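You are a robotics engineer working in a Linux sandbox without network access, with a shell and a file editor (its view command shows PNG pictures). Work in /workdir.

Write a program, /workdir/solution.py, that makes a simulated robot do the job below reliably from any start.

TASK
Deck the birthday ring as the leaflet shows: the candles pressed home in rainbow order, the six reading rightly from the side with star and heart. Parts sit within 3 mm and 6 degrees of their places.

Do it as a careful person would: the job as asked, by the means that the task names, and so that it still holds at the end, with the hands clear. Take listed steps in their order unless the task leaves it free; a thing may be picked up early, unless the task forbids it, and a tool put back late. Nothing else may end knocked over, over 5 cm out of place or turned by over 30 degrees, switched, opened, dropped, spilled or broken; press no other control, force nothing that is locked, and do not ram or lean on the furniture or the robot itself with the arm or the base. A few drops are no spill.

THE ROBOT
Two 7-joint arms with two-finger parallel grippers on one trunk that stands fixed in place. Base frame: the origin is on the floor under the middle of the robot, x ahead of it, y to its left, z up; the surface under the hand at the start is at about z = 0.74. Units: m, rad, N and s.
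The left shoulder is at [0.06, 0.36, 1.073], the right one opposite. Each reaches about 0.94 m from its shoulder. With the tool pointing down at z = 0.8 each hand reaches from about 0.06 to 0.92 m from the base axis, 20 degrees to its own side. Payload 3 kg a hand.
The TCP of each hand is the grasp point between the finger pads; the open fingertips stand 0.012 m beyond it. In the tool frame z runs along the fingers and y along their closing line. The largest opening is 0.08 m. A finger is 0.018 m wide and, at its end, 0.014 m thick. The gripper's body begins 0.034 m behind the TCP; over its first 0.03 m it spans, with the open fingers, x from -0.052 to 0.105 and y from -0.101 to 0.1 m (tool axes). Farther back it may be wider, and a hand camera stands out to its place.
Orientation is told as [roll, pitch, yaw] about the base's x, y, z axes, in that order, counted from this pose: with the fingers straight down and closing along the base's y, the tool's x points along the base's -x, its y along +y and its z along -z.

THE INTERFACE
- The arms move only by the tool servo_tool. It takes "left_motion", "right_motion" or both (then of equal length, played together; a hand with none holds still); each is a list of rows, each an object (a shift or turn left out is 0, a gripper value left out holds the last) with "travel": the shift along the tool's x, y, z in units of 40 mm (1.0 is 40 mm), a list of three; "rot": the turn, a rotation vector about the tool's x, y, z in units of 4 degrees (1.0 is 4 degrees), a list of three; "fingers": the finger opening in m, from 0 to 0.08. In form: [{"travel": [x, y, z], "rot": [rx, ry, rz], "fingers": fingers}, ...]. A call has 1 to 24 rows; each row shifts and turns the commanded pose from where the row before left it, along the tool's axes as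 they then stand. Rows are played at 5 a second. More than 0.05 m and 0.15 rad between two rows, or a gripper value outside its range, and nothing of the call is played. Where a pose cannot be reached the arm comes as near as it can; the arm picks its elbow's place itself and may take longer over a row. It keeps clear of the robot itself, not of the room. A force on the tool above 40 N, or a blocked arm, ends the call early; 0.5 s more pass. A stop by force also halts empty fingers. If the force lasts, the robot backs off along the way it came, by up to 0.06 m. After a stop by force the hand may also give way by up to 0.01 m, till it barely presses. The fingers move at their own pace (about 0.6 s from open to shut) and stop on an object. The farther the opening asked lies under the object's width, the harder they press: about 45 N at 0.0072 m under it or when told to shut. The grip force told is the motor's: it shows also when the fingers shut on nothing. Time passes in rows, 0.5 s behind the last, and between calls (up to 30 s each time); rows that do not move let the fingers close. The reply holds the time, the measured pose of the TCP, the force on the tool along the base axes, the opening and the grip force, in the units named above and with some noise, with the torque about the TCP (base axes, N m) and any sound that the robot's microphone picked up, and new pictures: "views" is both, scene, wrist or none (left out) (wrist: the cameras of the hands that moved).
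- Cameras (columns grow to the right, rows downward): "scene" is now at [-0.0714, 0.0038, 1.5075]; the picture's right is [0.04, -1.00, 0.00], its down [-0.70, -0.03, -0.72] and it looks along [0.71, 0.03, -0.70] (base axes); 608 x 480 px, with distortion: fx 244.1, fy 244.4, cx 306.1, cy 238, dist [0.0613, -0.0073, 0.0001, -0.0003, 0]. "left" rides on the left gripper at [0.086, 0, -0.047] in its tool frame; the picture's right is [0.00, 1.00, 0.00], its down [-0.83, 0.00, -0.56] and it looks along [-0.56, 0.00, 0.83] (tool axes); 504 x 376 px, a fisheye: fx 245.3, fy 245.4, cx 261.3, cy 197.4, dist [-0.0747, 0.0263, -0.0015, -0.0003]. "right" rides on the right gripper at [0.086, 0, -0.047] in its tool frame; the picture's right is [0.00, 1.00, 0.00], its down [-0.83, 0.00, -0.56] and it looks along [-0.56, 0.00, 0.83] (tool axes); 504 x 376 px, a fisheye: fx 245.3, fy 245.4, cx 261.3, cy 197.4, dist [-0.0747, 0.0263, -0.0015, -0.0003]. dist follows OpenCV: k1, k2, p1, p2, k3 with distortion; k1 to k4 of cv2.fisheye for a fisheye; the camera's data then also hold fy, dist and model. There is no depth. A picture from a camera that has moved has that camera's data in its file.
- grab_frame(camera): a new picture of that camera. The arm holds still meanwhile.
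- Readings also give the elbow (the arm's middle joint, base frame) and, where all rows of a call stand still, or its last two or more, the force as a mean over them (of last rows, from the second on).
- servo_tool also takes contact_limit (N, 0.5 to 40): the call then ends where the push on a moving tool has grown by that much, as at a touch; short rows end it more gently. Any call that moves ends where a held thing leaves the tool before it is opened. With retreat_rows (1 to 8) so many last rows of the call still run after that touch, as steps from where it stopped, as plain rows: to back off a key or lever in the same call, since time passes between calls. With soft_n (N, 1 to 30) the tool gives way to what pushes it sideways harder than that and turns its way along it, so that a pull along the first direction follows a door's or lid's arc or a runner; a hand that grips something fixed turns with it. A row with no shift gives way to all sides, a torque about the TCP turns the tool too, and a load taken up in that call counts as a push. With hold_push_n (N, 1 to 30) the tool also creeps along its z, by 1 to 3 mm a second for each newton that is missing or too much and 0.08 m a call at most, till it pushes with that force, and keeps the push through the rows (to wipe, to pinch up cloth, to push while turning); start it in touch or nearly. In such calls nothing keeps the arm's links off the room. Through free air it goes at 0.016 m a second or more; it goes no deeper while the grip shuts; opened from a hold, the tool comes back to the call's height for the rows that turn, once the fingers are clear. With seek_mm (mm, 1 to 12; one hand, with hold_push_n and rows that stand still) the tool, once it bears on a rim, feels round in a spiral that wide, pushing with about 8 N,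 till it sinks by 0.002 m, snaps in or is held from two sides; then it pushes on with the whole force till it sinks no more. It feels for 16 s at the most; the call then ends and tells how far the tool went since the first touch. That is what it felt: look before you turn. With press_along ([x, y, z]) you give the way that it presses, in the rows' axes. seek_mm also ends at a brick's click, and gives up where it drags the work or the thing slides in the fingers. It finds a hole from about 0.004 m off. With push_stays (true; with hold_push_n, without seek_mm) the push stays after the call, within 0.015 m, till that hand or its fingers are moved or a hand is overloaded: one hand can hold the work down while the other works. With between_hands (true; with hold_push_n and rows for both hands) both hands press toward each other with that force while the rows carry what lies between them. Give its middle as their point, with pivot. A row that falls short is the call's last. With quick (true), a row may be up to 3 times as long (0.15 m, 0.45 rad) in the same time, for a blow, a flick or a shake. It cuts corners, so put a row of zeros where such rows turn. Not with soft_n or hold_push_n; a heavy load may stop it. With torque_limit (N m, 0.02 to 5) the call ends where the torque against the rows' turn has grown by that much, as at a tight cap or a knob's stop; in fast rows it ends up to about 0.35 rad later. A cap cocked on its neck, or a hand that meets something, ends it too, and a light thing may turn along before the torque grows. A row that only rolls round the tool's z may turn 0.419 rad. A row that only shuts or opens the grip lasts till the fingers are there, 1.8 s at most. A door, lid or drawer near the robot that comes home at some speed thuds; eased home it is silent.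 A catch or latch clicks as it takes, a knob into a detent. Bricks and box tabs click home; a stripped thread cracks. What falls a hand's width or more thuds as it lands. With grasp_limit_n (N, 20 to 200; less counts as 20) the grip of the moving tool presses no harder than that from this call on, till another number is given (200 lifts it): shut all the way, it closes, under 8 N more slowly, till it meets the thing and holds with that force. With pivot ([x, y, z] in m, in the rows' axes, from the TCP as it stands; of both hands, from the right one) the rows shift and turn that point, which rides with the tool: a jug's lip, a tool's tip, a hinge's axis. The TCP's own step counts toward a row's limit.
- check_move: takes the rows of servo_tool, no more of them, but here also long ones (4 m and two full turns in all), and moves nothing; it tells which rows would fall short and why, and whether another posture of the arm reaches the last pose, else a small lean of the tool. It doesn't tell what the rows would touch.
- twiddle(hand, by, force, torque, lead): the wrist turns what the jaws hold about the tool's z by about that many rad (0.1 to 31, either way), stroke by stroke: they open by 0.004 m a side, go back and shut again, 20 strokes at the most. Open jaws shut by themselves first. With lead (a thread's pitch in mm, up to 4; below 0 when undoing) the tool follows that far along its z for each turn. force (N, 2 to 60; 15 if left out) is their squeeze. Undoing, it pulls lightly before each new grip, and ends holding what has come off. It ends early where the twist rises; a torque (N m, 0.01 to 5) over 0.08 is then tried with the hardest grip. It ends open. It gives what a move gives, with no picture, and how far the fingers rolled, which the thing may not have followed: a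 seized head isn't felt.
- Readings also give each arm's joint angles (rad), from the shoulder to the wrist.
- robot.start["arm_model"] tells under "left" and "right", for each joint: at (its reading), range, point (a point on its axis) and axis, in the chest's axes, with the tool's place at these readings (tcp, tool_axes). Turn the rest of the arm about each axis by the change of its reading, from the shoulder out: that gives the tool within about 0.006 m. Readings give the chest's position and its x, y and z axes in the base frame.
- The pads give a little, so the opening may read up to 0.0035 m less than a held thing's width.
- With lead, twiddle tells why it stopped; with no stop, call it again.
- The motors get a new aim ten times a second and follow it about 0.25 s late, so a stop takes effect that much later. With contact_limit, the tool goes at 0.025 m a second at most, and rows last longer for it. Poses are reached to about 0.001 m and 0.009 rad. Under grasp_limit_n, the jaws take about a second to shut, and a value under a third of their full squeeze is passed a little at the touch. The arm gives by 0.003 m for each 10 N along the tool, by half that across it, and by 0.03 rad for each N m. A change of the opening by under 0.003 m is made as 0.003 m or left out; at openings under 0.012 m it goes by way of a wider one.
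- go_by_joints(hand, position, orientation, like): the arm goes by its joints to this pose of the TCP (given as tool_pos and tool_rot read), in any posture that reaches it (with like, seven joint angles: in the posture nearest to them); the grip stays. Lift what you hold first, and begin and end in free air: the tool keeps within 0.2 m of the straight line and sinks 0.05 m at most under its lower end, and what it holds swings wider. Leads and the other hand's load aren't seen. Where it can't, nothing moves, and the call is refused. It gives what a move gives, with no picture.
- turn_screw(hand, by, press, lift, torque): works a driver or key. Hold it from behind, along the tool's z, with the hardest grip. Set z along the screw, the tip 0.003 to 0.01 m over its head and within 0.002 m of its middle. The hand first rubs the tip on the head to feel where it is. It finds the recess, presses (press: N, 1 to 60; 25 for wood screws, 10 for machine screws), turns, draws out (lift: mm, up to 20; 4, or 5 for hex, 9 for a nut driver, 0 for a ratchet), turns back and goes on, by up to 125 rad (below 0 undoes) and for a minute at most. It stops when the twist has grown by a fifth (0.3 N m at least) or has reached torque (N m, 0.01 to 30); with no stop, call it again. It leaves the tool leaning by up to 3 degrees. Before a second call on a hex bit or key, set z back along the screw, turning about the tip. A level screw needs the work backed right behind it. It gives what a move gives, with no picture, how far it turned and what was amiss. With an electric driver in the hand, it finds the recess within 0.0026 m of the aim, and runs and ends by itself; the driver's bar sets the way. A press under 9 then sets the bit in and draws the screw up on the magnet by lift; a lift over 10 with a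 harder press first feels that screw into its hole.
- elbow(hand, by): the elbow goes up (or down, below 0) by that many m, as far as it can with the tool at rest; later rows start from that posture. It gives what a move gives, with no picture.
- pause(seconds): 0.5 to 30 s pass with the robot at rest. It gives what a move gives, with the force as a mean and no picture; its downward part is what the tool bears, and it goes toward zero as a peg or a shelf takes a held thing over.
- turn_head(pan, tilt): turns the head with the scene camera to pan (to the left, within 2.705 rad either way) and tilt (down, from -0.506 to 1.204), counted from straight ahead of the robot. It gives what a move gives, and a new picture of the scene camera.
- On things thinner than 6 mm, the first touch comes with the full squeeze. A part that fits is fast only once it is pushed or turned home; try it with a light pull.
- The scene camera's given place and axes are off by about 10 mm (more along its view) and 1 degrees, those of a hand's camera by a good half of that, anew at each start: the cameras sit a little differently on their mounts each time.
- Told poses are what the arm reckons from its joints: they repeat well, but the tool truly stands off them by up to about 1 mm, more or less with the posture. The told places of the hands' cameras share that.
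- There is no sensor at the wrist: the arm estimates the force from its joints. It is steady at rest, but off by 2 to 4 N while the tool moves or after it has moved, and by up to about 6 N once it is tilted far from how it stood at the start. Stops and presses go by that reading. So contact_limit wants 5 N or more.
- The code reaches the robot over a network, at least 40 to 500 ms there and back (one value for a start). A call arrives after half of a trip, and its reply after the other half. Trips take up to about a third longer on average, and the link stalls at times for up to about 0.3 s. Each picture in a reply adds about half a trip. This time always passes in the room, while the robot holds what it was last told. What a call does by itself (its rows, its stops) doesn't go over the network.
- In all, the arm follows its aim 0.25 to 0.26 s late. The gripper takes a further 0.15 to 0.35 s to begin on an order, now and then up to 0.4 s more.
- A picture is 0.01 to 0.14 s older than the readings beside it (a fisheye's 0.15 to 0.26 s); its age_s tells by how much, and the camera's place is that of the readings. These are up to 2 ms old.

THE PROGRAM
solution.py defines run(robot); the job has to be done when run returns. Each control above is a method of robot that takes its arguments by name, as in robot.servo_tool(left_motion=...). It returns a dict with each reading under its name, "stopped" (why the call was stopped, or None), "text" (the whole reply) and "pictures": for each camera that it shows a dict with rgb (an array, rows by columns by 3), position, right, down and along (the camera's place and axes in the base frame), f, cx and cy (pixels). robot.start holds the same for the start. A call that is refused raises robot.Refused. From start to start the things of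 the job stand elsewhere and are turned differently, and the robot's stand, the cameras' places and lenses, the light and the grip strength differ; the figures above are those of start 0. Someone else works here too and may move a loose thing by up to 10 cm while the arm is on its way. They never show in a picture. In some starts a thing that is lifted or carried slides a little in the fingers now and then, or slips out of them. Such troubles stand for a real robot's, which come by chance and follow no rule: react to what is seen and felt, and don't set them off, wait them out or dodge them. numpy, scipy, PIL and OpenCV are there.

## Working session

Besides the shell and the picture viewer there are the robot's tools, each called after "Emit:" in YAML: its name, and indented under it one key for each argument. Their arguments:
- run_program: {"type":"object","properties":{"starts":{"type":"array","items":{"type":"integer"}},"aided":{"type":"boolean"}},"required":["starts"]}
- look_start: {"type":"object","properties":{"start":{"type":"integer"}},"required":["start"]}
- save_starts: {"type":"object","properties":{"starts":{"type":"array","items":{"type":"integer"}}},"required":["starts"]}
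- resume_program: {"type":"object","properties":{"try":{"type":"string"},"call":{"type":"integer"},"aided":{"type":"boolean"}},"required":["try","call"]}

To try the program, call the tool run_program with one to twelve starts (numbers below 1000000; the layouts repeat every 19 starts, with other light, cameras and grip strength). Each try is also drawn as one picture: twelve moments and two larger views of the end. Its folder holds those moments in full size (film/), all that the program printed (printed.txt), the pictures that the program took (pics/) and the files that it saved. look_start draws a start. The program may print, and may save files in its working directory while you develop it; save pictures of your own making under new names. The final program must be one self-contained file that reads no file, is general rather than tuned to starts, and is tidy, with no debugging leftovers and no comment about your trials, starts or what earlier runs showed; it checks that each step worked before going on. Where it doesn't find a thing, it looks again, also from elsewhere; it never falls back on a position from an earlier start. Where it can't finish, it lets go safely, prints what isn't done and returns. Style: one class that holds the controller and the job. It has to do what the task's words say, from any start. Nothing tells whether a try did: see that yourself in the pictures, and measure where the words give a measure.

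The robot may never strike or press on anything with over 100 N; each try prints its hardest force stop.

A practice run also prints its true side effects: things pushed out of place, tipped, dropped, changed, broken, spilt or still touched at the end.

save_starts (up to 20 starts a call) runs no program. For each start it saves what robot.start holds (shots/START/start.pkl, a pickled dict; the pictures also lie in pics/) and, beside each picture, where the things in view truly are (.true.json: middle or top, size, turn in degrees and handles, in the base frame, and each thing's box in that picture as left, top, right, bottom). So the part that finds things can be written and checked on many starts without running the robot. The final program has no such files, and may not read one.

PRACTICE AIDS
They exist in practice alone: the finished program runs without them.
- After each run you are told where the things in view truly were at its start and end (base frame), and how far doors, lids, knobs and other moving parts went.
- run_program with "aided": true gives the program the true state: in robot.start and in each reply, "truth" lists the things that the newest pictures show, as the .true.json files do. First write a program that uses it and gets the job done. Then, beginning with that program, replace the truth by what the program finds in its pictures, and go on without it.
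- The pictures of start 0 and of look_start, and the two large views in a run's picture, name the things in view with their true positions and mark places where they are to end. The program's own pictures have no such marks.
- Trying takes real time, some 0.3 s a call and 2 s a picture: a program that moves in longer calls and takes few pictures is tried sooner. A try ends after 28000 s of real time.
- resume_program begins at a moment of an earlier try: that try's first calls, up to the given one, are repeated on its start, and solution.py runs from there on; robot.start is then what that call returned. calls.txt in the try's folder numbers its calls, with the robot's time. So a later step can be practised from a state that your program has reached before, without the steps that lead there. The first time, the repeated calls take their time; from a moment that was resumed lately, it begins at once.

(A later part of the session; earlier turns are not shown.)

```bash
cd /workdir && cat dev/p4_arm.py
```

```text
def tool_pose(position, heading=0.0, tilt=0.0):
    """Fingers down with the camera facing `heading`, then tipped that way by `tilt`."""
    return pose_at(position, heading) @ twist([0, 0, 0, 0, -tilt, 0]) @ FINGERS_DOWN


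def bearing(hand, point):
    x, y = (point - SHOULDERS[hand])[:2]
    return np.arctan2(y, x)


def wrapped(angle):
    return (angle + np.pi) % (2 * np.pi) - np.pi


def arm_state(hand, pose):
    """How far the wrist is from the shoulder, and the last joint from its middle, at a tool pose."""
    x, y, z = (pose[:3, 3] - SHOULDERS[hand]) @ pose[:3, :3] - [0, 0, FLANGE]
    spin = wrapped(SIDE[hand] * np.arctan2(-y, -x) - SPIN_MIDDLE)
    return np.hypot(z, np.hypot(x, y) - WRIST_OFFSET), spin


def within_reach(hand, pose):
    stretch, spin = arm_state(hand, pose)
    return 0.3 < stretch < STRETCH and abs(spin) < SPIN_RANGE


def way_between(hand, start, goal, step=0.04, turn=0.12):
    """Tool poses along a straight way, turning the way round that the last joint allows."""
    headings = [np.arctan2(-pose[0, 1], pose[1, 1]) for pose in (start, goal)]
    swing = wrapped(headings[1] - headings[0])
    needed = (SIDE[hand] * (arm_state(hand, goal)[1] - arm_state(hand, start)[1])
              + bearing(hand, goal[:3, 3]) - bearing(hand, start[:3, 3]))
    swing += 2 * np.pi * np.round((needed - swing) / (2 * np.pi))
    rest = turn_between(pose_at(yaw=swing) @ start, goal)
    count = int(max(distance(start, goal) / step, (abs(swing) + np.linalg.norm(rest)) / turn)) + 1
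    poses = []
    for t in np.arange(1, count + 1) / count:
        poses.append(pose_at(yaw=t * swing) @ start @ twist([0, 0, 0, *(t * rest)]))
        poses[-1][:3, 3] = (1 - t) * start[:3, 3] + t * goal[:3, 3]
    return poses


def rows_along(poses):
    """Rows for servo_tool that lead from the first tool pose through the others."""
    return [{"travel": ((np.linalg.inv(a) @ b)[:3, 3] / 0.04).tolist(),
             "rot": (np.degrees(turn_between(a, b)) / 4).tolist()} for a, b in zip(poses, poses[1:])]


def hand_boxes(opening):
    """The hand as boxes in the tool frame: their middles and half sizes."""
    half = opening / 2
    boxes = np.array([
        [(-0.010, half, -0.008), (0.010, half + 0.015, 0.012)],  # fingertips
        [(-0.010, -half - 0.015, -0.008), (0.010, -half, 0.012)],
        [(-0.012, half, -0.034), (0.012, half + 0.03, -0.008)],  # fingers
        [(-0.012, -half - 0.03, -0.034), (0.012, -half, -0.008)],
        [(-0.021, -0.092, -0.12), (0.021, 0.092, -0.034)],  # palm
        [(-0.014, -0.103, -0.12), (0.014, 0.103, -0.034)],
        [(-0.032, -0.06, -0.12), (0.032, 0.06, -0.062)],
        [(-0.054, -0.02, -0.11), (-0.02, 0.02, -0.042)],  # box opposite the camera
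        [(0.066, -0.022, -0.085), (0.108, 0.022, -0.040)],  # camera and its bracket
        [(0.02, -0.022, -0.115), (0.09, 0.022, -0.058)],
        [(-0.065, -0.065, -0.27), (0.065, 0.065, -0.11)],  # wrist
    ])
    return boxes.mean(1), (boxes[:, 1] - boxes[:, 0]) / 2


def lowest_corners(pose, opening):
    middles, halves = hand_boxes(opening)
    return carry(pose, middles)[:, 2] - halves @ np.abs(pose[2, :3])


def clearance(pose, opening, obstacles):
    """The hand's least distance from balls given as rows of x, y, z and radius."""
    middles, halves = hand_boxes(opening)
    local = (obstacles[:, :3] - pose[:3, 3]) @ pose[:3, :3]
    near = np.abs(local - [0, 0, -0.11]).max(1) < 0.22
    gaps = np.abs(local[near, None] - middles) - halves
    apart = np.linalg.norm(np.maximum(gaps, 0), axis=2) + np.minimum(gaps.max(2), 0)
    over_table = lowest_corners(pose, opening)[4:].min() - TABLE
    return min((apart - obstacles[near, 3:]).min(initial=0.05), over_table)


def part_balls(name, pose):
    if name in CANDLES:
        points, radius = np.linspace([0, 0, 0.0075], [0, 0, 0.0875], 11), 0.0075
    else:
        tab = [(x, 0, z) for x in (-0.008, 0.008) for z in (0.002, 0.01)]
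        points, radius = np.vstack([tab, *FREE_SHAPES[name]]) * [1, 0, 1], 0.002
        points = points[np.unique(np.round(points / 0.005), axis=0, return_index=True)[1]]
    return np.c_[carry(pose, points), np.full(len(points), radius)]


def ring_balls(pose):
    points = np.vstack([circle(radius, 70) for radius in np.linspace(0.081, 0.119, 5)])
    return np.c_[carry(pose, points - [0, 0, 0.009]), np.full(len(points), 0.007)]


def stand_balls(poses, size):
    """The top of the stand in which parts have these poses."""
    feet = np.array([pose[:2, 3] for pose in poses])
    along = np.linalg.svd(feet - feet.mean(0))[2][0]
    top = pose_at([*feet.mean(0), TABLE + size[2] - 0.009], np.arctan2(along[1], along[0]))
    x, y = np.mgrid[-1:1:15j, -1:1:11j].reshape(2, -1) * (np.array(size[:2])[:, None] - 0.006)
    return np.c_[carry(top, np.c_[x, y, 0 * x]), np.full(len(x), 0.007)]


def leaflet_balls(pose):
    """Large balls behind the leaflet's face, and small ones along its edges and its prop's."""
    half, depth, height = LEAFLET
    slant = np.hypot(depth, height)
    across, up = np.mgrid[0.026 - half:half - 0.026:13j, 0.02:slant - 0.026:10j].reshape(2, -1)
    face = leaflet_face(across, up) + 0.021 * np.array([height, 0, -depth]) / slant
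    top = leaflet_face(np.array([-half, half]), slant)
    feet = [leaflet_face(np.array([-half, half]), 0.0) + [back, 0, 0] for back in (0, LEAFLET_PROP)]
    edges = np.vstack([np.linspace(*top, 32)] + [np.linspace(top, f, 24).reshape(-1, 3) for f in feet])
    return np.vstack([np.c_[carry(pose, points), np.full(len(points), radius)]
                      for points, radius in ((face, 0.03), (edges, 0.003))])


def raised(pose):
    return shifted(pose, [0, 0, max(TRAVEL_HEIGHT - pose[2, 3], 0)])


def above_parts(pose, opening):
    """That tool pose, lifted until the whole hand is above the standing parts."""
    return shifted(pose, [0, 0, max(ABOVE_PARTS - lowest_corners(pose, opening).min(), 0)])


def lean_cost(tool):
    lean = np.pi - lean_of(tool)
    return (lean / 0.5) ** 2 if lean < MAX_LEAN else np.inf


def pose_cost(hand, pose, opening, scene):
    """How awkward it is to lower the hand to this pose; infinite where it can't be done."""
    if not (within_reach(hand, pose) and within_reach(hand, raised(pose))):
        return np.inf
    room = min(clearance(pose, opening, scene.balls), clearance(raised(pose), opening, scene.balls))
    if room < 0.003:
        return np.inf
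    stretch, spin = arm_state(hand, pose)
    failures = sum(other == hand and np.abs((pose - tool)[:3] * [1, 1, 1, 15]).max() < 0.2
                   for other, tool in scene.failures)
    return (2 * max(1 - room / 0.012, 0) ** 2 + 1.5 * (max(stretch - 0.67, 0) / 0.04) ** 2
            + 0.1 * abs(spin + SPIN_MIDDLE) + (spin / SPIN_RANGE) ** 8 + lean_cost(pose) + failures)


def best_setting(hand, name, grip, goals, scene):
    """The cheapest of these goals for a part in that grip; the camera should look into the ring."""
    options = []
    for goal in goals:
        tool = goal @ grip
        inward = (scene.ring - tool)[:2, 3]
        facing = inward @ tool[:2, 0] / np.linalg.norm(inward)
        options.append((pose_cost(hand, tool, opening_for(name, grip), scene) + 0.15 * facing, goal))
    return min(options, key=lambda option: option[0])


def by_edges(name, grip):
    return name in FIGURES and abs(grip[0, 1]) > 0.7


def span_of(name, grip):
    """How wide a part is between the pads."""
    if by_edges(name, grip):
        return 0.052 if grip[2, 3] > 0.03 else 0.02
    return 2 * half_thickness(name)


def skew_of(grip):
    """How far a grip's closing line is from lying across the part, as a sine."""
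    return abs(grip[2, 1])


def opening_for(name, grip):
    return min(span_of(name, grip) + (0.017 if name in CANDLES else 0.024) + 0.03 * skew_of(grip), 0.08)


def grips_on(name, pose):
    """Tool poses in the part's frame, in groups that differ only by a turn about its axis."""
    if not fallen(pose):
        return [[turn @ tool_pose(GRIP_POINT[name], heading, tilt) for turn in symmetries(name)]
                for tilt in np.radians(np.arange(-35, 51, 5))
                for heading in ((0, np.pi) if name == "six" else (0,))]
    flat = name in FIGURES and abs(pose[2, 0]) < abs(pose[2, 1])
    points = [(0, 0, z) for z in FALLEN_GRIPS[name]] if flat or name in CANDLES else [GRIP_POINT[name]]
    groups = []
    for point, heading, tilt, skew in product(points, (0, np.pi), np.radians(np.arange(-150, 151, 5)),
                                              (0, -0.6, 0.6) if flat or name in CANDLES else (0,)):
        tool = pose_at(yaw=skew) @ pose @ tool_pose(point, heading + flat * np.pi / 2, tilt)
        tool[:3, 3] = carry(pose, point)
        tool[2, 3] += tool[2, 3] - 0.72 * half_thickness(name) - lowest_corners(tool, 0)[0]
        groups.append([np.linalg.inv(pose) @ tool])
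    return groups


def picks_of(name, pose, scene, limit):
    """The ways to take a part for less than that cost, as cost, hand and grip, cheapest first."""
    scene = SimpleNamespace(balls=np.vstack([scene.balls, part_balls(name, pose)]),
                            failures=scene.failures)
    picks = []
    for grips, hand in product(grips_on(name, pose), HANDS):
        if lean_cost(pose @ grips[0]) < limit:
            costs = [pose_cost(hand, pose @ grip, opening_for(name, grip), scene) for grip in grips]
            picks.append((min(costs) + 2 * skew_of(grips[0]), hand, grips[np.argmin(costs)]))
    return sorted((pick for pick in picks if pick[0] < limit), key=lambda pick: pick[0])


def plan_transfer(name, picks, stop, scene, limit):
    """The best of the picks for bringing a part to a stop, if one costs less than the limit.

    A stop is the name of a place in the ring, or None, with the poses that the part may have there.
    """
    place, goals = stop
    best = SimpleNamespace(cost=np.inf)
    for taking, hand, grip in picks:
        shows_foot = skew_of(grip) < 0.01 and np.linalg.norm(carry(grip, CAMERA)[:2]) > 0.05
        at_least = taking + min(lean_cost(goal @ grip) for goal in goals[:2])
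        if at_least < limit and (shows_foot or fallen(goals[0])):
            setting, goal = best_setting(hand, name, grip, goals, scene)
            if taking + setting < limit:
                limit = taking + setting
                best = SimpleNamespace(cost=limit, hand=hand, grip=grip, place=place, goal=goal,
                                       opening=opening_for(name, grip))
    return best


def plan_route(name, pose, stages, scene, limit=np.inf):
    """The first transfer on a part's best way home, by at most one stop from each stage in turn."""
    picks = picks_of(name, pose, scene, limit)
    best = plan_transfer(name, picks, (name, seats_at(name, scene.ring)), scene, limit)
    for index in reversed(range(len(stages))):
        for stop in stages[index]:
            spare = min(best.cost, limit) - RELAY_COST
            first = plan_transfer(name, picks, stop, scene, spare)
            if first.cost < spare:
                rest = plan_route(name, first.goal, stages[index + 1:], scene, spare - first.cost)
                first.cost += RELAY_COST + rest.cost
                best = min(best, first, key=lambda plan: plan.cost)
    return best
```

```bash
cd /workdir && cat dev/p5_job.py
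```

```text
class RingDecker:
    """Moves the robot, keeps track of where things are, and does the job step by step."""

    def __init__(self, robot):
        self.robot = robot
        self.state = robot.start
        self.hand = None  # the hand at work; the other one is parked
        self.mounts = {}  # each hand camera's mounting error, once measured
        self.ring = None
        self.leaflet = None
        self.stands = []
        self.bare_spots = []
        self.origins = {}  # where each part stood in its stand
        self.failures = []  # hands and tool poses that didn't work out
        self.parts = {}  # the pose of each part that has been found
        self.close_views = {}  # of the parts that have fallen
        self.seats = {}  # the poses, in the ring's frame, of those that stand in the ring
        self.held = None  # the held part's pose in the tool's frame
        self.tries = dict.fromkeys(PLACES, 0)
        self.snaps = 0
        self.pressed = set()  # the candles that were heard to snap home

    # ---------------------------------------------------------------- moving

    @property
    def tool(self):
        pose = pose_at(self.state[f"{self.hand}_tool_pos"])
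        pose[:3, :3] = Rotation.from_euler("xyz", self.state[f"{self.hand}_tool_rot"]).as_matrix()
        return pose @ FINGERS_DOWN

    @property
    def width(self):
        return self.state[f"{self.hand}_width"]

    @property
    def holding(self):
        return self.held is not None and self.width > 0.004

    def play(self, rows, **options):
        """Plays rows on the working hand; tells whether they ran to their end."""
        for first in range(0, len(rows), 24):
            motion = {f"{self.hand}_motion": rows[first:first + 24]}
            self.state = self.robot.servo_tool(**motion, **options)
            self.snaps += "snap" in self.state["text"]
            if self.state["stopped"]:
                return False
        return True

    def fingers(self, opening, **options):
        self.play([{"fingers": opening}] + [{"travel": [0, 0, 0]}] * 2, **options)

    def grip(self, name):
        """Shuts hard on a candle, which must be pushed, and gently on a figure, which else clings."""
        self.fingers(0.0, grasp_limit_n=200 if name in CANDLES else 20)

    def move(self, goal, step=0.04, **options):
        return self.play(rows_along([self.tool] + way_between(self.hand, self.tool, goal, step)),
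                         **options)

    def settle(self, goal, tolerance=0.0006):
        """Corrects what a move has left between the tool and its goal."""
        for _ in range(4):
            if distance(self.tool, goal) < tolerance:
                break
            if not self.move(goal, 0.01):
                return False
        return distance(self.tool, goal) < 0.005

    def travel(self, goal, opening=None):
        """Goes up, across and down to the goal, drawing the arm in where reach or room is short."""
        start, end = raised(self.tool), raised(goal)
        leaflet = np.zeros((0, 4)) if self.leaflet is None else leaflet_balls(self.leaflet)
        for back in np.arange(0, 0.21, 0.04):
            stops = [self.tool, start, self.drawn_in(start, back), self.drawn_in(end, back), end, goal]
            legs = [way_between(self.hand, a, b) if not np.allclose(a, b) else []
                    for a, b in zip(stops, stops[1:])]
            if all(arm_state(self.hand, pose)[0] < STRETCH and clearance(pose, 0.08, leaflet) > 0.015
                   for pose in legs[2][:-1]):
                break
        rows = rows_along(stops[:1] + sum(legs, []))
        if opening is not None and rows:
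            rows[min(len(legs[0]), len(rows) - 1)]["fingers"] = opening
        return self.play(rows) and self.settle(goal, 0.004)

    def drawn_in(self, pose, by):
        return shifted(pose, circle(-by, 1, bearing(self.hand, pose[:3, 3]))[0])

    def park(self):
        """Takes the working hand out to its side, clear of the other one and of the head's view."""
        if self.hand is not None:
            side = SIDE[self.hand]
            self.travel(tool_pose([0.36, side * 0.56, 1.06], side * 0.3), 0.08)

    def use(self, hand):
        if hand != self.hand:
            self.park()
            self.hand = hand
        if hand not in self.mounts:
            self.calibrate()

    def push_down(self, depth, force):
        """Goes straight down by that much, or until the push has grown to that force."""
        return self.move(shifted(self.tool, [0, 0, -depth]), 0.002, contact_limit=force)

    def ease(self):
        """Takes back what push is left, so that the hand stays put when it lets go."""
        for _ in range(3):
            push = self.state[f"{self.hand}_wrist_force"][2]
            if push < 6:
                break
            self.move(shifted(self.tool, [0, 0, (push - 2) / ARM_STIFFNESS]))

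    # ---------------------------------------------------------------- seeing

    def look(self):
        self.play([{"travel": [0, 0, 0]}], views="wrist")
        return make_view(self.state["pictures"][self.hand], self.mounts.get(self.hand, np.zeros(6)))

    def look_at(self, spot, turn=0.0, tilt=0.0):
        """A view of a spot from travel height, turned from the arm's own bearing by `turn`."""
        heading = bearing(self.hand, spot) + SIDE[self.hand] * turn
        back = circle(0.04 + 0.25 * tilt, 1, heading)[0]
        pose = tool_pose([*(spot - back)[:2], TRAVEL_HEIGHT], heading, tilt)
        leaflet = leaflet_balls(self.leaflet)
        for _ in range(40):
            if arm_state(self.hand, pose)[0] < 0.69 and clearance(pose, 0.08, leaflet) > 0.035:
                break
            pose = self.drawn_in(pose, 0.01)
        self.travel(pose, 0.08)
        return self.look()

    def overview(self):
        """Parks the hand, and gives the head camera's view with the ring's rough pose in it."""
        self.park()
        for pan in (None, 0.25, -0.25, 0.0):
            reply = (self.robot.grab_frame(camera="scene") if pan is None
                     else self.robot.turn_head(pan=pan, tilt=0.8))
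            view = make_view(reply["pictures"]["scene"], np.zeros(6))
            ring, met = refine([view], "ring", None, search_ring(view),
                               [0.02, 0.02, 0.02, 1e-3, 1e-3, 0.1], reaches=(3, 2, 2))
            if met > 0.35:
                view.pose = shifted(view.pose, [0, 0, RING_TOP - ring[2, 3]])
                return view, ring
        raise RuntimeError("the ring can't be seen")

    def set_ring(self, seen):
        self.ring = pose_at([*seen[:2, 3], RING_TOP], yaw_of(seen))
        for name, seat in self.seats.items():
            self.parts[name] = self.ring @ seat

    def fit_ring(self, view, anywhere=True):
        """The ring's pose as this view shows it, or None; may look all over, should it have moved."""
        level = [0.003, 0.005, 0.005] if self.hand in self.mounts else [0.02, 0.02, 0.02]
        slack = [0.01, 0.01, *level, 0.1]
        pose, met = refine([view], "ring", None, self.ring, slack, reaches=(12, 6, 3, 2))
        if anywhere and met < 0.7:
            other = refine([view], "ring", None, search_ring(view), slack)
            if places_met(view, other[0]) > 1.15 * places_met(view, pose) + 5:
                pose, met = other
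        return pose if met > (0.45 if anywhere else 0.3) and places_met(view, pose) > 25 else None

    def review_ring(self):
        ring = self.fit_ring(self.look_at(self.ring[:3, 3]))
        self.set_ring(self.overview()[1] if ring is None else ring)

    def calibrate(self):
        """Measures how the working hand's camera sits, from views of the ring from several sides."""
        for attempt in range(3):
            views = [self.look_at(self.ring[:3, 3], turn + 0.15 * attempt, tilt)
                     for turn, tilt in ((-1.4, 0), (-0.3, 0.35), (0.3, -0.12), (1.2, 0))]
            poses = [self.fit_ring(view) for view in views]
            if all(pose is not None for pose in poses):
                mount, ring, errors = fit_mount(views, poses)
                if max(errors) < 1.5:
                    self.mounts[self.hand] = mount
                    self.set_ring(ring)
                    self.leaflet = fit_leaflet(views, self.leaflet)
                    return
            self.set_ring(self.overview()[1])
        raise RuntimeError(f"the {self.hand} camera can't be measured against the ring")

    def sift(self, name, views):
        """The views without the parts of the other kind, some of which are alike in colour."""
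        others = {other: pose for other, pose in self.parts.items()
                  if (other in CANDLES) != (name in CANDLES)}
        return [without(view, others) for view in views]

    def note(self, name, seen, close_views=None):
        """Takes note of a part's sighting; tells whether there was one."""
        if seen.score > 0:
            self.parts[name], self.close_views[name] = seen.pose, close_views
            self.seats.pop(name, None)
            if not fallen(seen.pose) and any(distance(seen.pose, self.ring @ place_of(place)) < 0.006
                                             for place in PLACES):
                self.seats[name] = np.linalg.inv(self.ring) @ seen.pose
        return seen.score > 0

    def locate(self, name, views):
        """Finds a part that stands in a known hole in these views, and any other in further ones."""
        views = self.sift(name, views)
        standing = search_standing(views, name, standing_postures(name))
        holes = [*self.origins.values(), *(self.ring @ place_of(place) for place in PLACES)]
        expected = not self.origins or any(distance(standing.pose, hole) < 0.003 for hole in holes)
        if expected and self.note(name, standing):
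            return True
        spots = colour_spots(views, name)
        if not spots or distance(pose_at(spots[0]), shifted(self.tool, [0, 0, -0.18])) > 0.2:
            return False
        views = self.sift(name, [self.look_at(spots[0], turn, tilt)
                                 for turn, tilt in ((-1.2, -0.2), (0, 0.35), (1.2, -0.2))])
        standing = search_standing(views, name, standing_postures(name))
        loose = search_loose(views, name, (colour_spots(views, name) or spots)[0])
        if loose.score > standing.score + 0.1:
            return self.note(name, loose, views)
        return self.note(name, standing)

    def guess_spots(self, names, views, count=1):
        return [spot for name in names for spot in colour_spots(self.sift(name, views), name)[:count]]

    def search_spot(self, spot, missing):
        """Views a spot from two sides, notes what is there, and gives what is still missing."""
        self.use(min(HANDS, key=lambda hand: np.linalg.norm(spot - SHOULDERS[hand])
                     - 0.12 * (hand == self.hand)))
        views = [self.look_at(spot, turn) for turn in (0.7, -0.7)]
        ring = self.fit_ring(views[1])
        if ring is not None and distance(ring, self.tool) < 0.25:
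            self.set_ring(ring)
        for name, pose in list(self.parts.items()):
            if (name not in self.seats and self.close_views.get(name) is None
                    and distance(pose, pose_at(spot)) < 0.2):
                self.note(name, search_standing(self.sift(name, views), name, standing_postures(name)))
        return views, [name for name in missing if not self.locate(name, views)]

    def find(self, names, spots):
        """Looks closely at the spots, then all over the table; tells whether all parts were found."""
        missing = list(names)
        for name in missing:
            self.parts.pop(name, None)
            self.seats.pop(name, None)
        sweep = [np.array([x, y, TABLE]) for y in (0.45, 0.15, -0.15, -0.45) for x in (0.75, 0.42)]
        spots, visited, asked_head = list(spots), [], False
        while missing and len(visited) < 16:
            if not spots and not asked_head:
                spots, asked_head = self.guess_spots(missing, self.overview()[:1], 2), True
                visited.clear()
            if not spots and not sweep:
                break
            spot = (spots or sweep).pop(0)
            if all(np.linalg.norm((spot - other)[:2]) > 0.04 for other in visited):
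                visited.append(spot)
                views, missing = self.search_spot(spot, missing)
                spots = self.guess_spots(missing[:1], views) + spots
        return not missing

    def track_held(self, name, view, anywhere=True):
        """Measures the part in the fingers again; gives how far its foot has moved, or None."""
        slides = np.arange(0, 0.037, 0.002) if anywhere else (0,)
        held, met = fit_held(view, name, self.tool, self.held, 0.0006, slides)
        if not self.holding or met < 0.3:
            return None
        before, self.held = self.held, held
        return distance(held, before)

    def shows_seated(self, name, view):
        """Whether a view shows the part at its seat in the ring."""
        ring = self.fit_ring(view)
        if ring is None:
            return False
        self.set_ring(ring)
        due, spin = ring @ self.seats[name], 0.1 if name in FIGURES else 1e-4
        pose, met = refine([view], name, SEATED_SHAPES[name], due,
                           [0.001, 0.001, 0.005, 0.05, 0.05, spin])
        return met > 0.3 and agrees(name, pose, due)

    # ---------------------------------------------------------------- handling one part

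    def scene(self, name, squeeze):
        """What a plan for that part must heed; the margin from the leaflet is less by `squeeze`."""
        others = [part_balls(other, pose) for other, pose in self.parts.items() if other != name]
        balls = np.vstack([ring_balls(self.ring), leaflet_balls(self.leaflet) - [0, 0, 0, squeeze],
                           *self.stands, *others])
        return SimpleNamespace(ring=self.ring, balls=balls, failures=self.failures)

    def stages(self, name):
        """Where a part may be set down: if fallen, on the cloth or in a stand; then in the ring."""
        def free(hole):
            return all(distance(hole, pose) > 0.02 for pose in self.parts.values())

        kind = CANDLES if name in CANDLES else FIGURES
        places = [(place, seats_at(place, self.ring)) for place in kind
                  if place != name and free(self.ring @ place_of(place))]
        if not fallen(self.parts[name]):
            return [places]
        rests = [(None, lying_poses(name, spot, heading))
                 for spot in self.bare_spots for heading in np.radians(np.arange(0, 360, 45))]
        holes = [(None, [self.origins[other] @ turn for turn in symmetries(kind[-1])])
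                 for other in kind if free(self.origins[other])]
        return [rests, holes, places]

    def plan(self, name):
        """The next transfer of a part: home, or to a stop from where home is easier."""
        for squeeze in (0, 0.004, 0.008, 0.012):
            plan = plan_route(name, self.parts[name], self.stages(name), self.scene(name, squeeze))
            plan.squeeze = squeeze
            if plan.cost < np.inf:
                break
        return plan

    def let_go(self, opening, name=None):
        """Opens the fingers and lifts them; sets a figure straight that a pad has pulled aslant."""
        self.ease()
        standing = (name in FIGURES and self.holding and not fallen(self.tool @ self.held)
                    and not by_edges(name, np.linalg.inv(self.held)))
        self.fingers(opening)
        for _ in range(3 * standing):
            if stands_upright(self.look(), name, self.tool @ self.held):
                break
            self.grip(name)
            self.fingers(opening)
        self.held = None
        self.move(above_parts(self.tool, opening), 0.015)

    def reach_for(self, name, plan):
        """Brings the open fingers round the part, after a last look; gives its pose, or None."""
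        planned, close_views = self.parts[name], self.close_views.get(name)
        if not self.travel(above_parts(planned @ plan.grip, plan.opening), plan.opening):
            return None
        views = self.sift(name, [self.look()])
        seen = (fit_loose(close_views + views, name, planned) if close_views
                else search_standing(views, name, [planned]))
        if not self.note(name, seen):
            return None
        pose = nearest([seen.pose @ turn for turn in symmetries(name)], planned)
        if distance(pose, planned) > 0.008 or np.linalg.norm(turn_between(pose, planned)) > 0.2:
            return None
        goal = pose @ plan.grip
        self.settle(above_parts(goal, plan.opening), 0.001)
        self.move(goal, 0.005, contact_limit=8)
        return pose if distance(self.tool, goal) < 0.004 and self.settle(goal, 0.001) else None

    def pick(self, name, plan):
        """Takes the part and lifts it to travel height; tells whether it is firmly in the fingers."""
        self.use(plan.hand)
        pose = self.reach_for(name, plan)
        if pose is not None:
            self.grip(name)
        span = span_of(name, plan.grip)
        if pose is None or abs(self.width - span) > 0.004 + (0.05 + 0.5 * skew_of(plan.grip)) * span:
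            self.failures.append((self.hand, self.parts[name] @ plan.grip))
            self.let_go(plan.opening)
            return False
        squared = pose @ pose_at(yaw=turn_between(pose @ plan.grip, self.tool) @ plan.grip[2, :3])
        self.held = np.linalg.inv(self.tool) @ squared
        if not fallen(plan.goal):
            self.held, _ = fit_held(self.look(), name, self.tool, self.held, 0.002)
        self.parts[name] = pose = self.tool @ self.held
        self.seats.pop(name, None)
        if not fallen(pose):
            self.move(shifted(self.tool, HOVER * pose[:3, 2]), 0.007)
        self.move(raised(self.tool), 0.015)
        slid = 0.0 if fallen(plan.goal) and self.holding else self.track_held(name, self.look())
        if slid is None or slid > 0.005 + 0.005 * fallen(pose):
            self.set_down(name, pose, plan.opening)
        return self.holding

    def aim(self, name, plan, anywhere=False):
        """The tool pose at which the part hovers over its place, from a fresh look; or None."""
        view = self.look()
        if self.track_held(name, view, anywhere) is None:
            return None
        ring = self.fit_ring(view, anywhere)
        ring = self.ring if ring is None else ring  # a tilted hand may see too little of it
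        self.set_ring(ring)
        hover = self.ring @ plan.seat
        hover[:3, 3] = carry(ring, plan.seat[:3, 3] + [0, 0, HOVER])
        return hover @ np.linalg.inv(self.held)

    def approach(self, name, plan):
        """Carries the part until it hovers over its place, following the ring if that has moved."""
        for _ in range(4):
            grip = np.linalg.inv(self.held)
            cost, goal = best_setting(self.hand, name, grip, seats_at(plan.place, self.ring),
                                      self.scene(name, plan.squeeze + 0.002))
            if cost == np.inf or not self.holding:
                return False
            plan.seat = np.linalg.inv(self.ring) @ goal
            arrived = self.travel(raised(goal @ grip))
            goal = self.aim(name, plan, anywhere=True)
            if arrived and goal is not None and np.linalg.norm((goal - self.tool)[:2, 3]) < 0.015:
                if (self.move(shifted(goal, [0, 0, 0.03]), 0.03)
                        and self.move(goal, 0.005, contact_limit=8)):
                    return True
        return False

    def lower(self, aim):
        """Lowers the part from where `aim` has it hover, trying nearby where it meets a rim."""
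        for along, across in np.array(NUDGES) / 1000:
            goal = aim()
            if goal is None or not self.holding:
                return False
            self.settle(shifted(goal, carry(pose_at(yaw=yaw_of(goal)), [along, across, 0])))
            self.push_down(HOVER - 0.003, 8)
            if goal[2, 3] - self.tool[2, 3] > HOVER - 0.008:
                return self.holding
            self.move(goal, 0.01)
        return False

    def set_down(self, name, goal, opening):
        """Sets a part that is still held on the table or in its stand, and lets go."""
        if self.holding:
            self.parts[name] = goal if fallen(goal) else pose_at(goal[:3, 3], yaw_of(goal))
            hover = shifted(self.parts[name], [0, 0, HOVER]) @ np.linalg.inv(self.held)
            self.travel(shifted(hover, [0, 0, 0.02]))
            self.lower(lambda: hover)
        self.let_go(opening, name)

    def press_held(self, name):
        """Pushes the held part to the bottom of its hole: a candle until it snaps or slides."""
        snaps, bottom = self.snaps, self.tool[2, 3] - 0.003
        for force in (15, 22, 29) if name in CANDLES else (8,):
            if self.snaps == snaps and self.tool[2, 3] > bottom - 0.005:
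                self.push_down(self.tool[2, 3] - bottom + 0.003 + force / ARM_STIFFNESS, force)
                self.ease()
        if self.snaps > snaps:
            self.pressed.add(name)

    def press_from_above(self, name):
        """Presses a candle that stands in its socket home with the tips of the shut fingers."""
        plan = self.plan(name)
        if plan.cost == np.inf:
            return
        self.use(plan.hand)
        tool = self.parts[name] @ plan.grip
        tool = shifted(tool, carry(self.parts[name], [0, 0, 0.11]) - carry(tool, [0, 0, 0.012]))
        if not (self.travel(shifted(tool, [0, 0, 0.02]), 0.0) and self.settle(tool)):
            return
        snaps = self.snaps
        for force in (20, 28, 35):
            if self.snaps == snaps:
                self.push_down(self.tool[2, 3] - tool[2, 3] + 0.018 + force / ARM_STIFFNESS, force)
        if self.snaps > snaps:
            self.pressed.add(name)
        self.move(shifted(tool, [0, 0, 0.02]), 0.015)

    def transfer(self, name, plan):
        """Picks the part up and sets it at the planned place; tells whether it now sits there."""
        if not self.pick(name, plan):
            return False
        if plan.place is None:
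            self.set_down(name, plan.goal, plan.opening)
            return False
        if not any(self.approach(name, plan) and self.lower(lambda: self.aim(name, plan))
                   for _ in range(2)):
            self.failures.append((self.hand, plan.goal @ plan.grip))
            self.set_down(name, self.parts[name], plan.opening)
            self.review_ring()
            return False
        if plan.place == name:
            self.press_held(name)
        self.let_go(plan.opening, name)
        self.seats[name] = plan.seat
        self.set_ring(self.ring)
        return self.shows_seated(name, self.look()) or name in self.pressed

    # ---------------------------------------------------------------- the job

    def is_home(self, name):
        return name in self.seats and agrees(name, self.seats[name], place_of(name), 0.006)

    def survey(self):
        for hand in HANDS:
            self.park()
            self.hand = hand
        view, ring = self.overview()
        self.set_ring(ring)
        self.leaflet = search_leaflet(view)
        self.bare_spots = bare_spots(view)
        self.calibrate()
        for group, size in STANDS.items():
            spots = self.guess_spots(group, [view], 2)
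            if not self.find(group, [crowd_of(spots)] if spots else []):
                raise RuntimeError(f"can't find the {', '.join(set(group) - set(self.parts))}")
            self.stands.append(stand_balls([self.parts[name] for name in group], size))
        self.origins = dict(self.parts)

    def next_transfer(self):
        """The part to move next, and its plan: of one step's parts, the more awkward one.

        A step is put off only while its part is lost or hemmed in.
        """
        for names in STEPS:
            plans = {name: self.plan(name) for name in names if name in self.parts
                     and not self.is_home(name) and self.tries[name] < MAX_TRIES}
            possible = [(name, plan) for name, plan in plans.items() if plan.cost < np.inf]
            if possible:
                return max(possible, key=lambda pair: round(pair[1].cost / RELAY_COST))
        return None

    def deck(self):
        for name, plan in iter(self.next_transfer, None):
            self.tries[name] += 1
            if not self.transfer(name, plan):
                self.find([name], [self.parts[name][:3, 3], self.tool[:3, 3]])
            if name in CANDLES and self.is_home(name) and name not in self.pressed:
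                self.press_from_above(name)

    def inspect(self):
        """Looks the ring over from two sides, and finds the parts that don't show at their places."""
        views = [self.look_at(self.ring[:3, 3], turn) for turn in (0.7, -0.7)]
        amiss = [name for name in PLACES
                 if name not in self.seats or not any(self.shows_seated(name, view) for view in views)]
        self.find(amiss, [self.parts[name][:3, 3] for name in amiss if name in self.parts])
        self.pressed = {name for name in self.pressed if self.is_home(name)}

    def report(self):
        astray = [name for name in PLACES if not self.is_home(name)]
        loose = [name for name in CANDLES if self.is_home(name) and name not in self.pressed]
        if astray:
            print(f"Not at its place: {', '.join(astray)}.")
        if loose:
            print(f"Not heard to snap home: {', '.join(loose)}.")
        if not astray and not loose:
            print("The ring is decked.")

    def run(self):
        try:
            self.survey()
            for _ in range(3):
                self.deck()
                self.inspect()
                if all(self.is_home(name) for name in PLACES):
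                    break
        except (RuntimeError, self.robot.Refused) as trouble:
            print(f"Stopped: {trouble}.")
            if self.holding:
                self.push_down((self.tool @ self.held)[2, 3] - TABLE, 8)
                self.let_go(0.08)
        self.park()
        self.report()


def run(robot):
    RingDecker(robot).run()
```

```bash
cd /workdir && cat dev/debug.py && cat dev/summ.py && ls runs | tail -20 && python3 dev/summ.py '022*'
```

```text
# ---- development harness (not part of the final program)
def _install():
    import pickle, time
    out = open('trace.txt', 'w'); log = []
    def fmt(x):
        if isinstance(x, np.ndarray) and x.shape == (4, 4):
            return '<%.1f %.1f %.1f y%.1f l%.1f>' % (*(x[:3, 3] * 1000), np.degrees(yaw_of(x)), np.degrees(min(lean_of(x), np.pi - lean_of(x)) if lean_of(x) > 2.0 else lean_of(x)))
        if isinstance(x, np.ndarray): return str(np.round(x, 3).tolist()) if x.size < 8 else '[..]'
        if isinstance(x, SimpleNamespace):
            return 'view' if hasattr(x, 'rgb') else 'plan(%s %s %.1f %s)' % (getattr(x, 'hand', ''), getattr(x, 'place', ''), x.cost, fmt(getattr(x, 'grip', '')))
        if isinstance(x, (list, tuple)): return '[' + ','.join(fmt(i) for i in x[:9]) + ']'
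        if isinstance(x, (float, np.floating)): return '%.4g' % x
        return '' if callable(x) else str(x)
    depth = [0]; G = globals(); me = []
    def say(s): out.write(' ' * depth[0] + s + '\n'); out.flush()
    def wrap(name):
        f = getattr(RingDecker, name)
        def g(self, *a, **k):
            me[:] = [self]
            big = name in ('transfer', 'find', 'calibrate', 'inspect', 'lower', 'press_held', 'press_from_above', 'pick', 'approach', 'set_down', 'overview')
            if big: say('%s %s' % (name.upper(), ' '.join(fmt(i) for i in a))); depth[0] += 1
            try: r = f(self, *a, **k)
            finally:
                if big: depth[0] -= 1
            if name == 'play':
                h = self.hand; s = self.state
                if 'views' in k: log.append(dict(n=len(log), hand=h, reply=dict(s), mount=self.mounts.get(h), held=self.held, ring=self.ring, parts=dict(self.parts), leaflet=self.leaflet))
                extra = [l for l in s['text'].replace(';', '\n').split('\n') if 'heard' in l or 'reach' in l]
                say('~%d %s %s F%s w%.4f t%.0f %s %s %s' % (len(a[0]), h[0], fmt(self.tool), s[h + '_wrist_force'], self.width, s['clock'], 'pic%d' % (len(log) - 1) if 'views' in k else k or '', s['stopped'] or '', extra or ''))
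            elif name == 'track_held': say('held %s moved %s' % (fmt(self.held), fmt(r)))
            elif name == 'note': say('note %s %s %.2f %s axis %s' % (a[0], 'loose' if len(a) > 2 else '', a[1].score, fmt(a[1].pose), fmt(a[1].pose[:3, 2]) if fallen(a[1].pose) else ''))
            elif name == 'overview': say('ring %s' % fmt(r[1]))
            elif name == 'calibrate': say('mount %s ring %s leaflet %s' % (fmt(self.mounts[self.hand] * 1000), fmt(self.ring), fmt(self.leaflet)))
            else: say('%s %s -> %s' % (name, a[0] if a and isinstance(a[0], str) else '', fmt(r)))
            if name in ('approach', 'lower', 'transfer') and not r: print('!', name, a[0] if name != 'lower' else '', 't%.0f' % self.state['clock'])
            return r
        setattr(RingDecker, name, g)
    for n in 'play transfer find calibrate inspect lower press_held press_from_above pick approach set_down overview track_held note shows_seated aim plan'.split(): wrap(n)
    def wrapf(name, show):
        f = G[name]
        def g(*a, **k):
            r = f(*a, **k); s = show(a, r)
            if s: say(s)
            return r
        G[name] = g
    wrapf('refine', lambda a, r: '  fit %s %s met %.2f' % (a[1], fmt(r[0]), r[1]))
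    wrapf('stands_upright', lambda a, r: 'upright %s %s' % (a[1], r))
    wrapf('fit_mount', lambda a, r: '  mount errors %s' % fmt(r[2]))
    import os
    DROP = 0.0
    plain_move = RingDecker.move; dropped = set(); cur = []
    plain_pick = RingDecker.pick
    def pick(self, name, plan):
        cur[:] = [name]
        try: return plain_pick(self, name, plan)
        finally: cur[:] = []
    def move(self, goal, step=0.04, **k):
        if cur and step == 0.015 and self.holding and cur[0] not in dropped and goal[2, 3] > 0.95:
            dropped.add(cur[0]); rng = np.random.default_rng(int(abs(self.tool[:3, 3] @ [1e6, 3e6, 7e6])))
            if rng.random() < DROP:
                plain_move(self, shifted(self.tool, [0, 0, rng.uniform(0.015, 0.05)]), 0.015)
                plain_move(self, shifted(self.tool, [*rng.normal(0, 0.003, 2), 0.005]) @ twist([0, 0, 0, *rng.normal(0, 0.02, 3)]), 0.015)
                say('INJECT ' + cur[0]); self.fingers(0.04); self.fingers(0.0); return False
        return plain_move(self, goal, step, **k)
    RingDecker.pick, RingDecker.move = pick, move
    def run(robot):
        t = time.process_time()
        try: RingDecker(robot).run()
        finally: pickle.dump(log, open('log.pkl', 'wb')); print('cpu %.0f s' % (time.process_time() - t))
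    G['run'] = run
_install()
"""One line per try: pushes needed per insertion, snaps, failures, plans."""
import sys,re,glob
for pat in sys.argv[1:]:
  for d in sorted(glob.glob('/workdir/runs/'+pat),key=lambda s:(s.split('/')[-1][:3],int(s.split('start')[-1]))):
    try: T=open(d+'/trace.txt').read().split('\n')
    except Exception: continue
    o=[];n=0;ins=False;top=0;ex=''
    for l in T:
        s=l.strip()
        if s.startswith('TRANSFER'): cur=s.split()[1][:3]+':'+s.split('(')[1][0]; n=0; ex=''; pl=s.split()[3]; ex+='' if pl==s.split()[1] else '>'+pl
        if s.startswith(('INSERT','LOWER')): ins=True
        if s.startswith(('insert','lower')): ins=False
        if ins and 'contact_limit' in s: n+=1
        if s.startswith(('PUT_BACK','SET_DOWN')): ex+='B'
        if 'snap' in s: ex+='*'
        if s.startswith('upright') and s.endswith('False'): ex+='L'
        if s.startswith('press_from_above'): o.append('TOP'+ex[-1:])
        if s.startswith('shows_seated') and s.endswith('False'): o.append('?'+s.split()[1])
        if s.startswith('INJECT'): ex+='INJ'
        if s.startswith('plan') and ' inf' in s and (not o or o[-1]!='NOPLAN:'+s.split()[1]): o.append('NOPLAN:'+s.split()[1])
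        if 'left the tool' in s: ex+='DROP'
        if 'passed its limit' in s: ex+='F40'
        if 'thud' in s: ex+='THUD'
        if 'fall short' in s or 'fell short' in s: ex+='SHORT'
        if s.startswith('held') and s.split()[-1]!='None' and float(s.split()[-1])>0.0025: ex+='(slid%.0f)'%(1000*float(s.split()[-1]))
        if s.startswith('transfer'): o.append(cur+str(n)+ex+('' if s.endswith('True') else '!'))
    print(d.split('/')[-1],' '.join(o))
018_start1
019_start1
020_start1
020_start10
020_start14
020_start3
020_start6
020_start9
021_start12
021_start13
021_start15
021_start16
021_start17
021_start18
022_start12
022_start13
022_start14
022_start15
022_start16
022_start17
022_start12 six:r1 gre:r1* yel:r1* blu:r0INJB! blu:r1* ora:r0INJB! ora:r1* pur:r0INJB! pur:r1>NoneB! pur:l1* red:r1* hea:l1 sta:l1
022_start13 ?six six:l3! gre:r0INJB! gre:r0>None! gre:r0>None! gre:r0>None! gre:r0>None! gre:r1>NoneB! gre:l0! gre:l1* yel:l1* blu:r0INJB! blu:r1>NoneB! blu:r1* ora:r0! ora:r1* pur:r0INJB! pur:l3* red:r0INJB! red:r1* hea:l1(slid16)B! hea:l1 sta:l0INJB! sta:l1>NoneB! sta:r1>NoneBDROPTHUD! NOPLAN:star
022_start14 six:l1 gre:r1(slid20)B! gre:r1* yel:r1* blu:r0INJB! blu:r1* ora:r0INJB! ora:r1* pur:r1* red:r1* sta:l0INJB! NOPLAN:star hea:l1 NOPLAN:star ?six NOPLAN:star ?six NOPLAN:star
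022_start15 ?six six:l1! gre:r0INJB! gre:r1* yel:r1* blu:r0INJB! NOPLAN:blue ora:r0INJB! blu:r1>NoneB! ora:r1>NoneB! blu:r1* ?orange ora:l1* pur:r0INJB! pur:r1>NoneB! pur:r1* red:r0INJB! red:r1>NoneB! red:l1* hea:l0INJB! ?heart hea:l1! sta:l1
022_start16 six:l0INJB! six:l2 gre:r0INJB! gre:r1* yel:r0INJB! yel:r1>NoneB! yel:l1* ora:r0INJB! ?orange ora:l1* blu:r0INJB! blu:r1>NoneB! blu:r1* red:r1* pur:r1* hea:l0INJB! hea:l1 sta:l1LLL
022_start17 six:l0INJB! six:l1>NoneB! six:l1 gre:r0INJB! gre:r1>NoneB! gre:r1* yel:r1INJ(slid30)B! ?yellow yel:r1* blu:r0INJB! blu:r1>NoneB! blu:r1* ora:r1* pur:r0INJB! pur:r1>NoneB! pur:r1* red:r1* hea:l0INJB! NOPLAN:heart sta:l0INJB! NOPLAN:heart sta:l1>NoneB! NOPLAN:heart sta:r0! NOPLAN:heart sta:l1B! NOPLAN:heart sta:r1B! NOPLAN:heart sta:l1B! NOPLAN:heart sta:l1B! NOPLAN:heart sta:l1B! NOPLAN:heart
```

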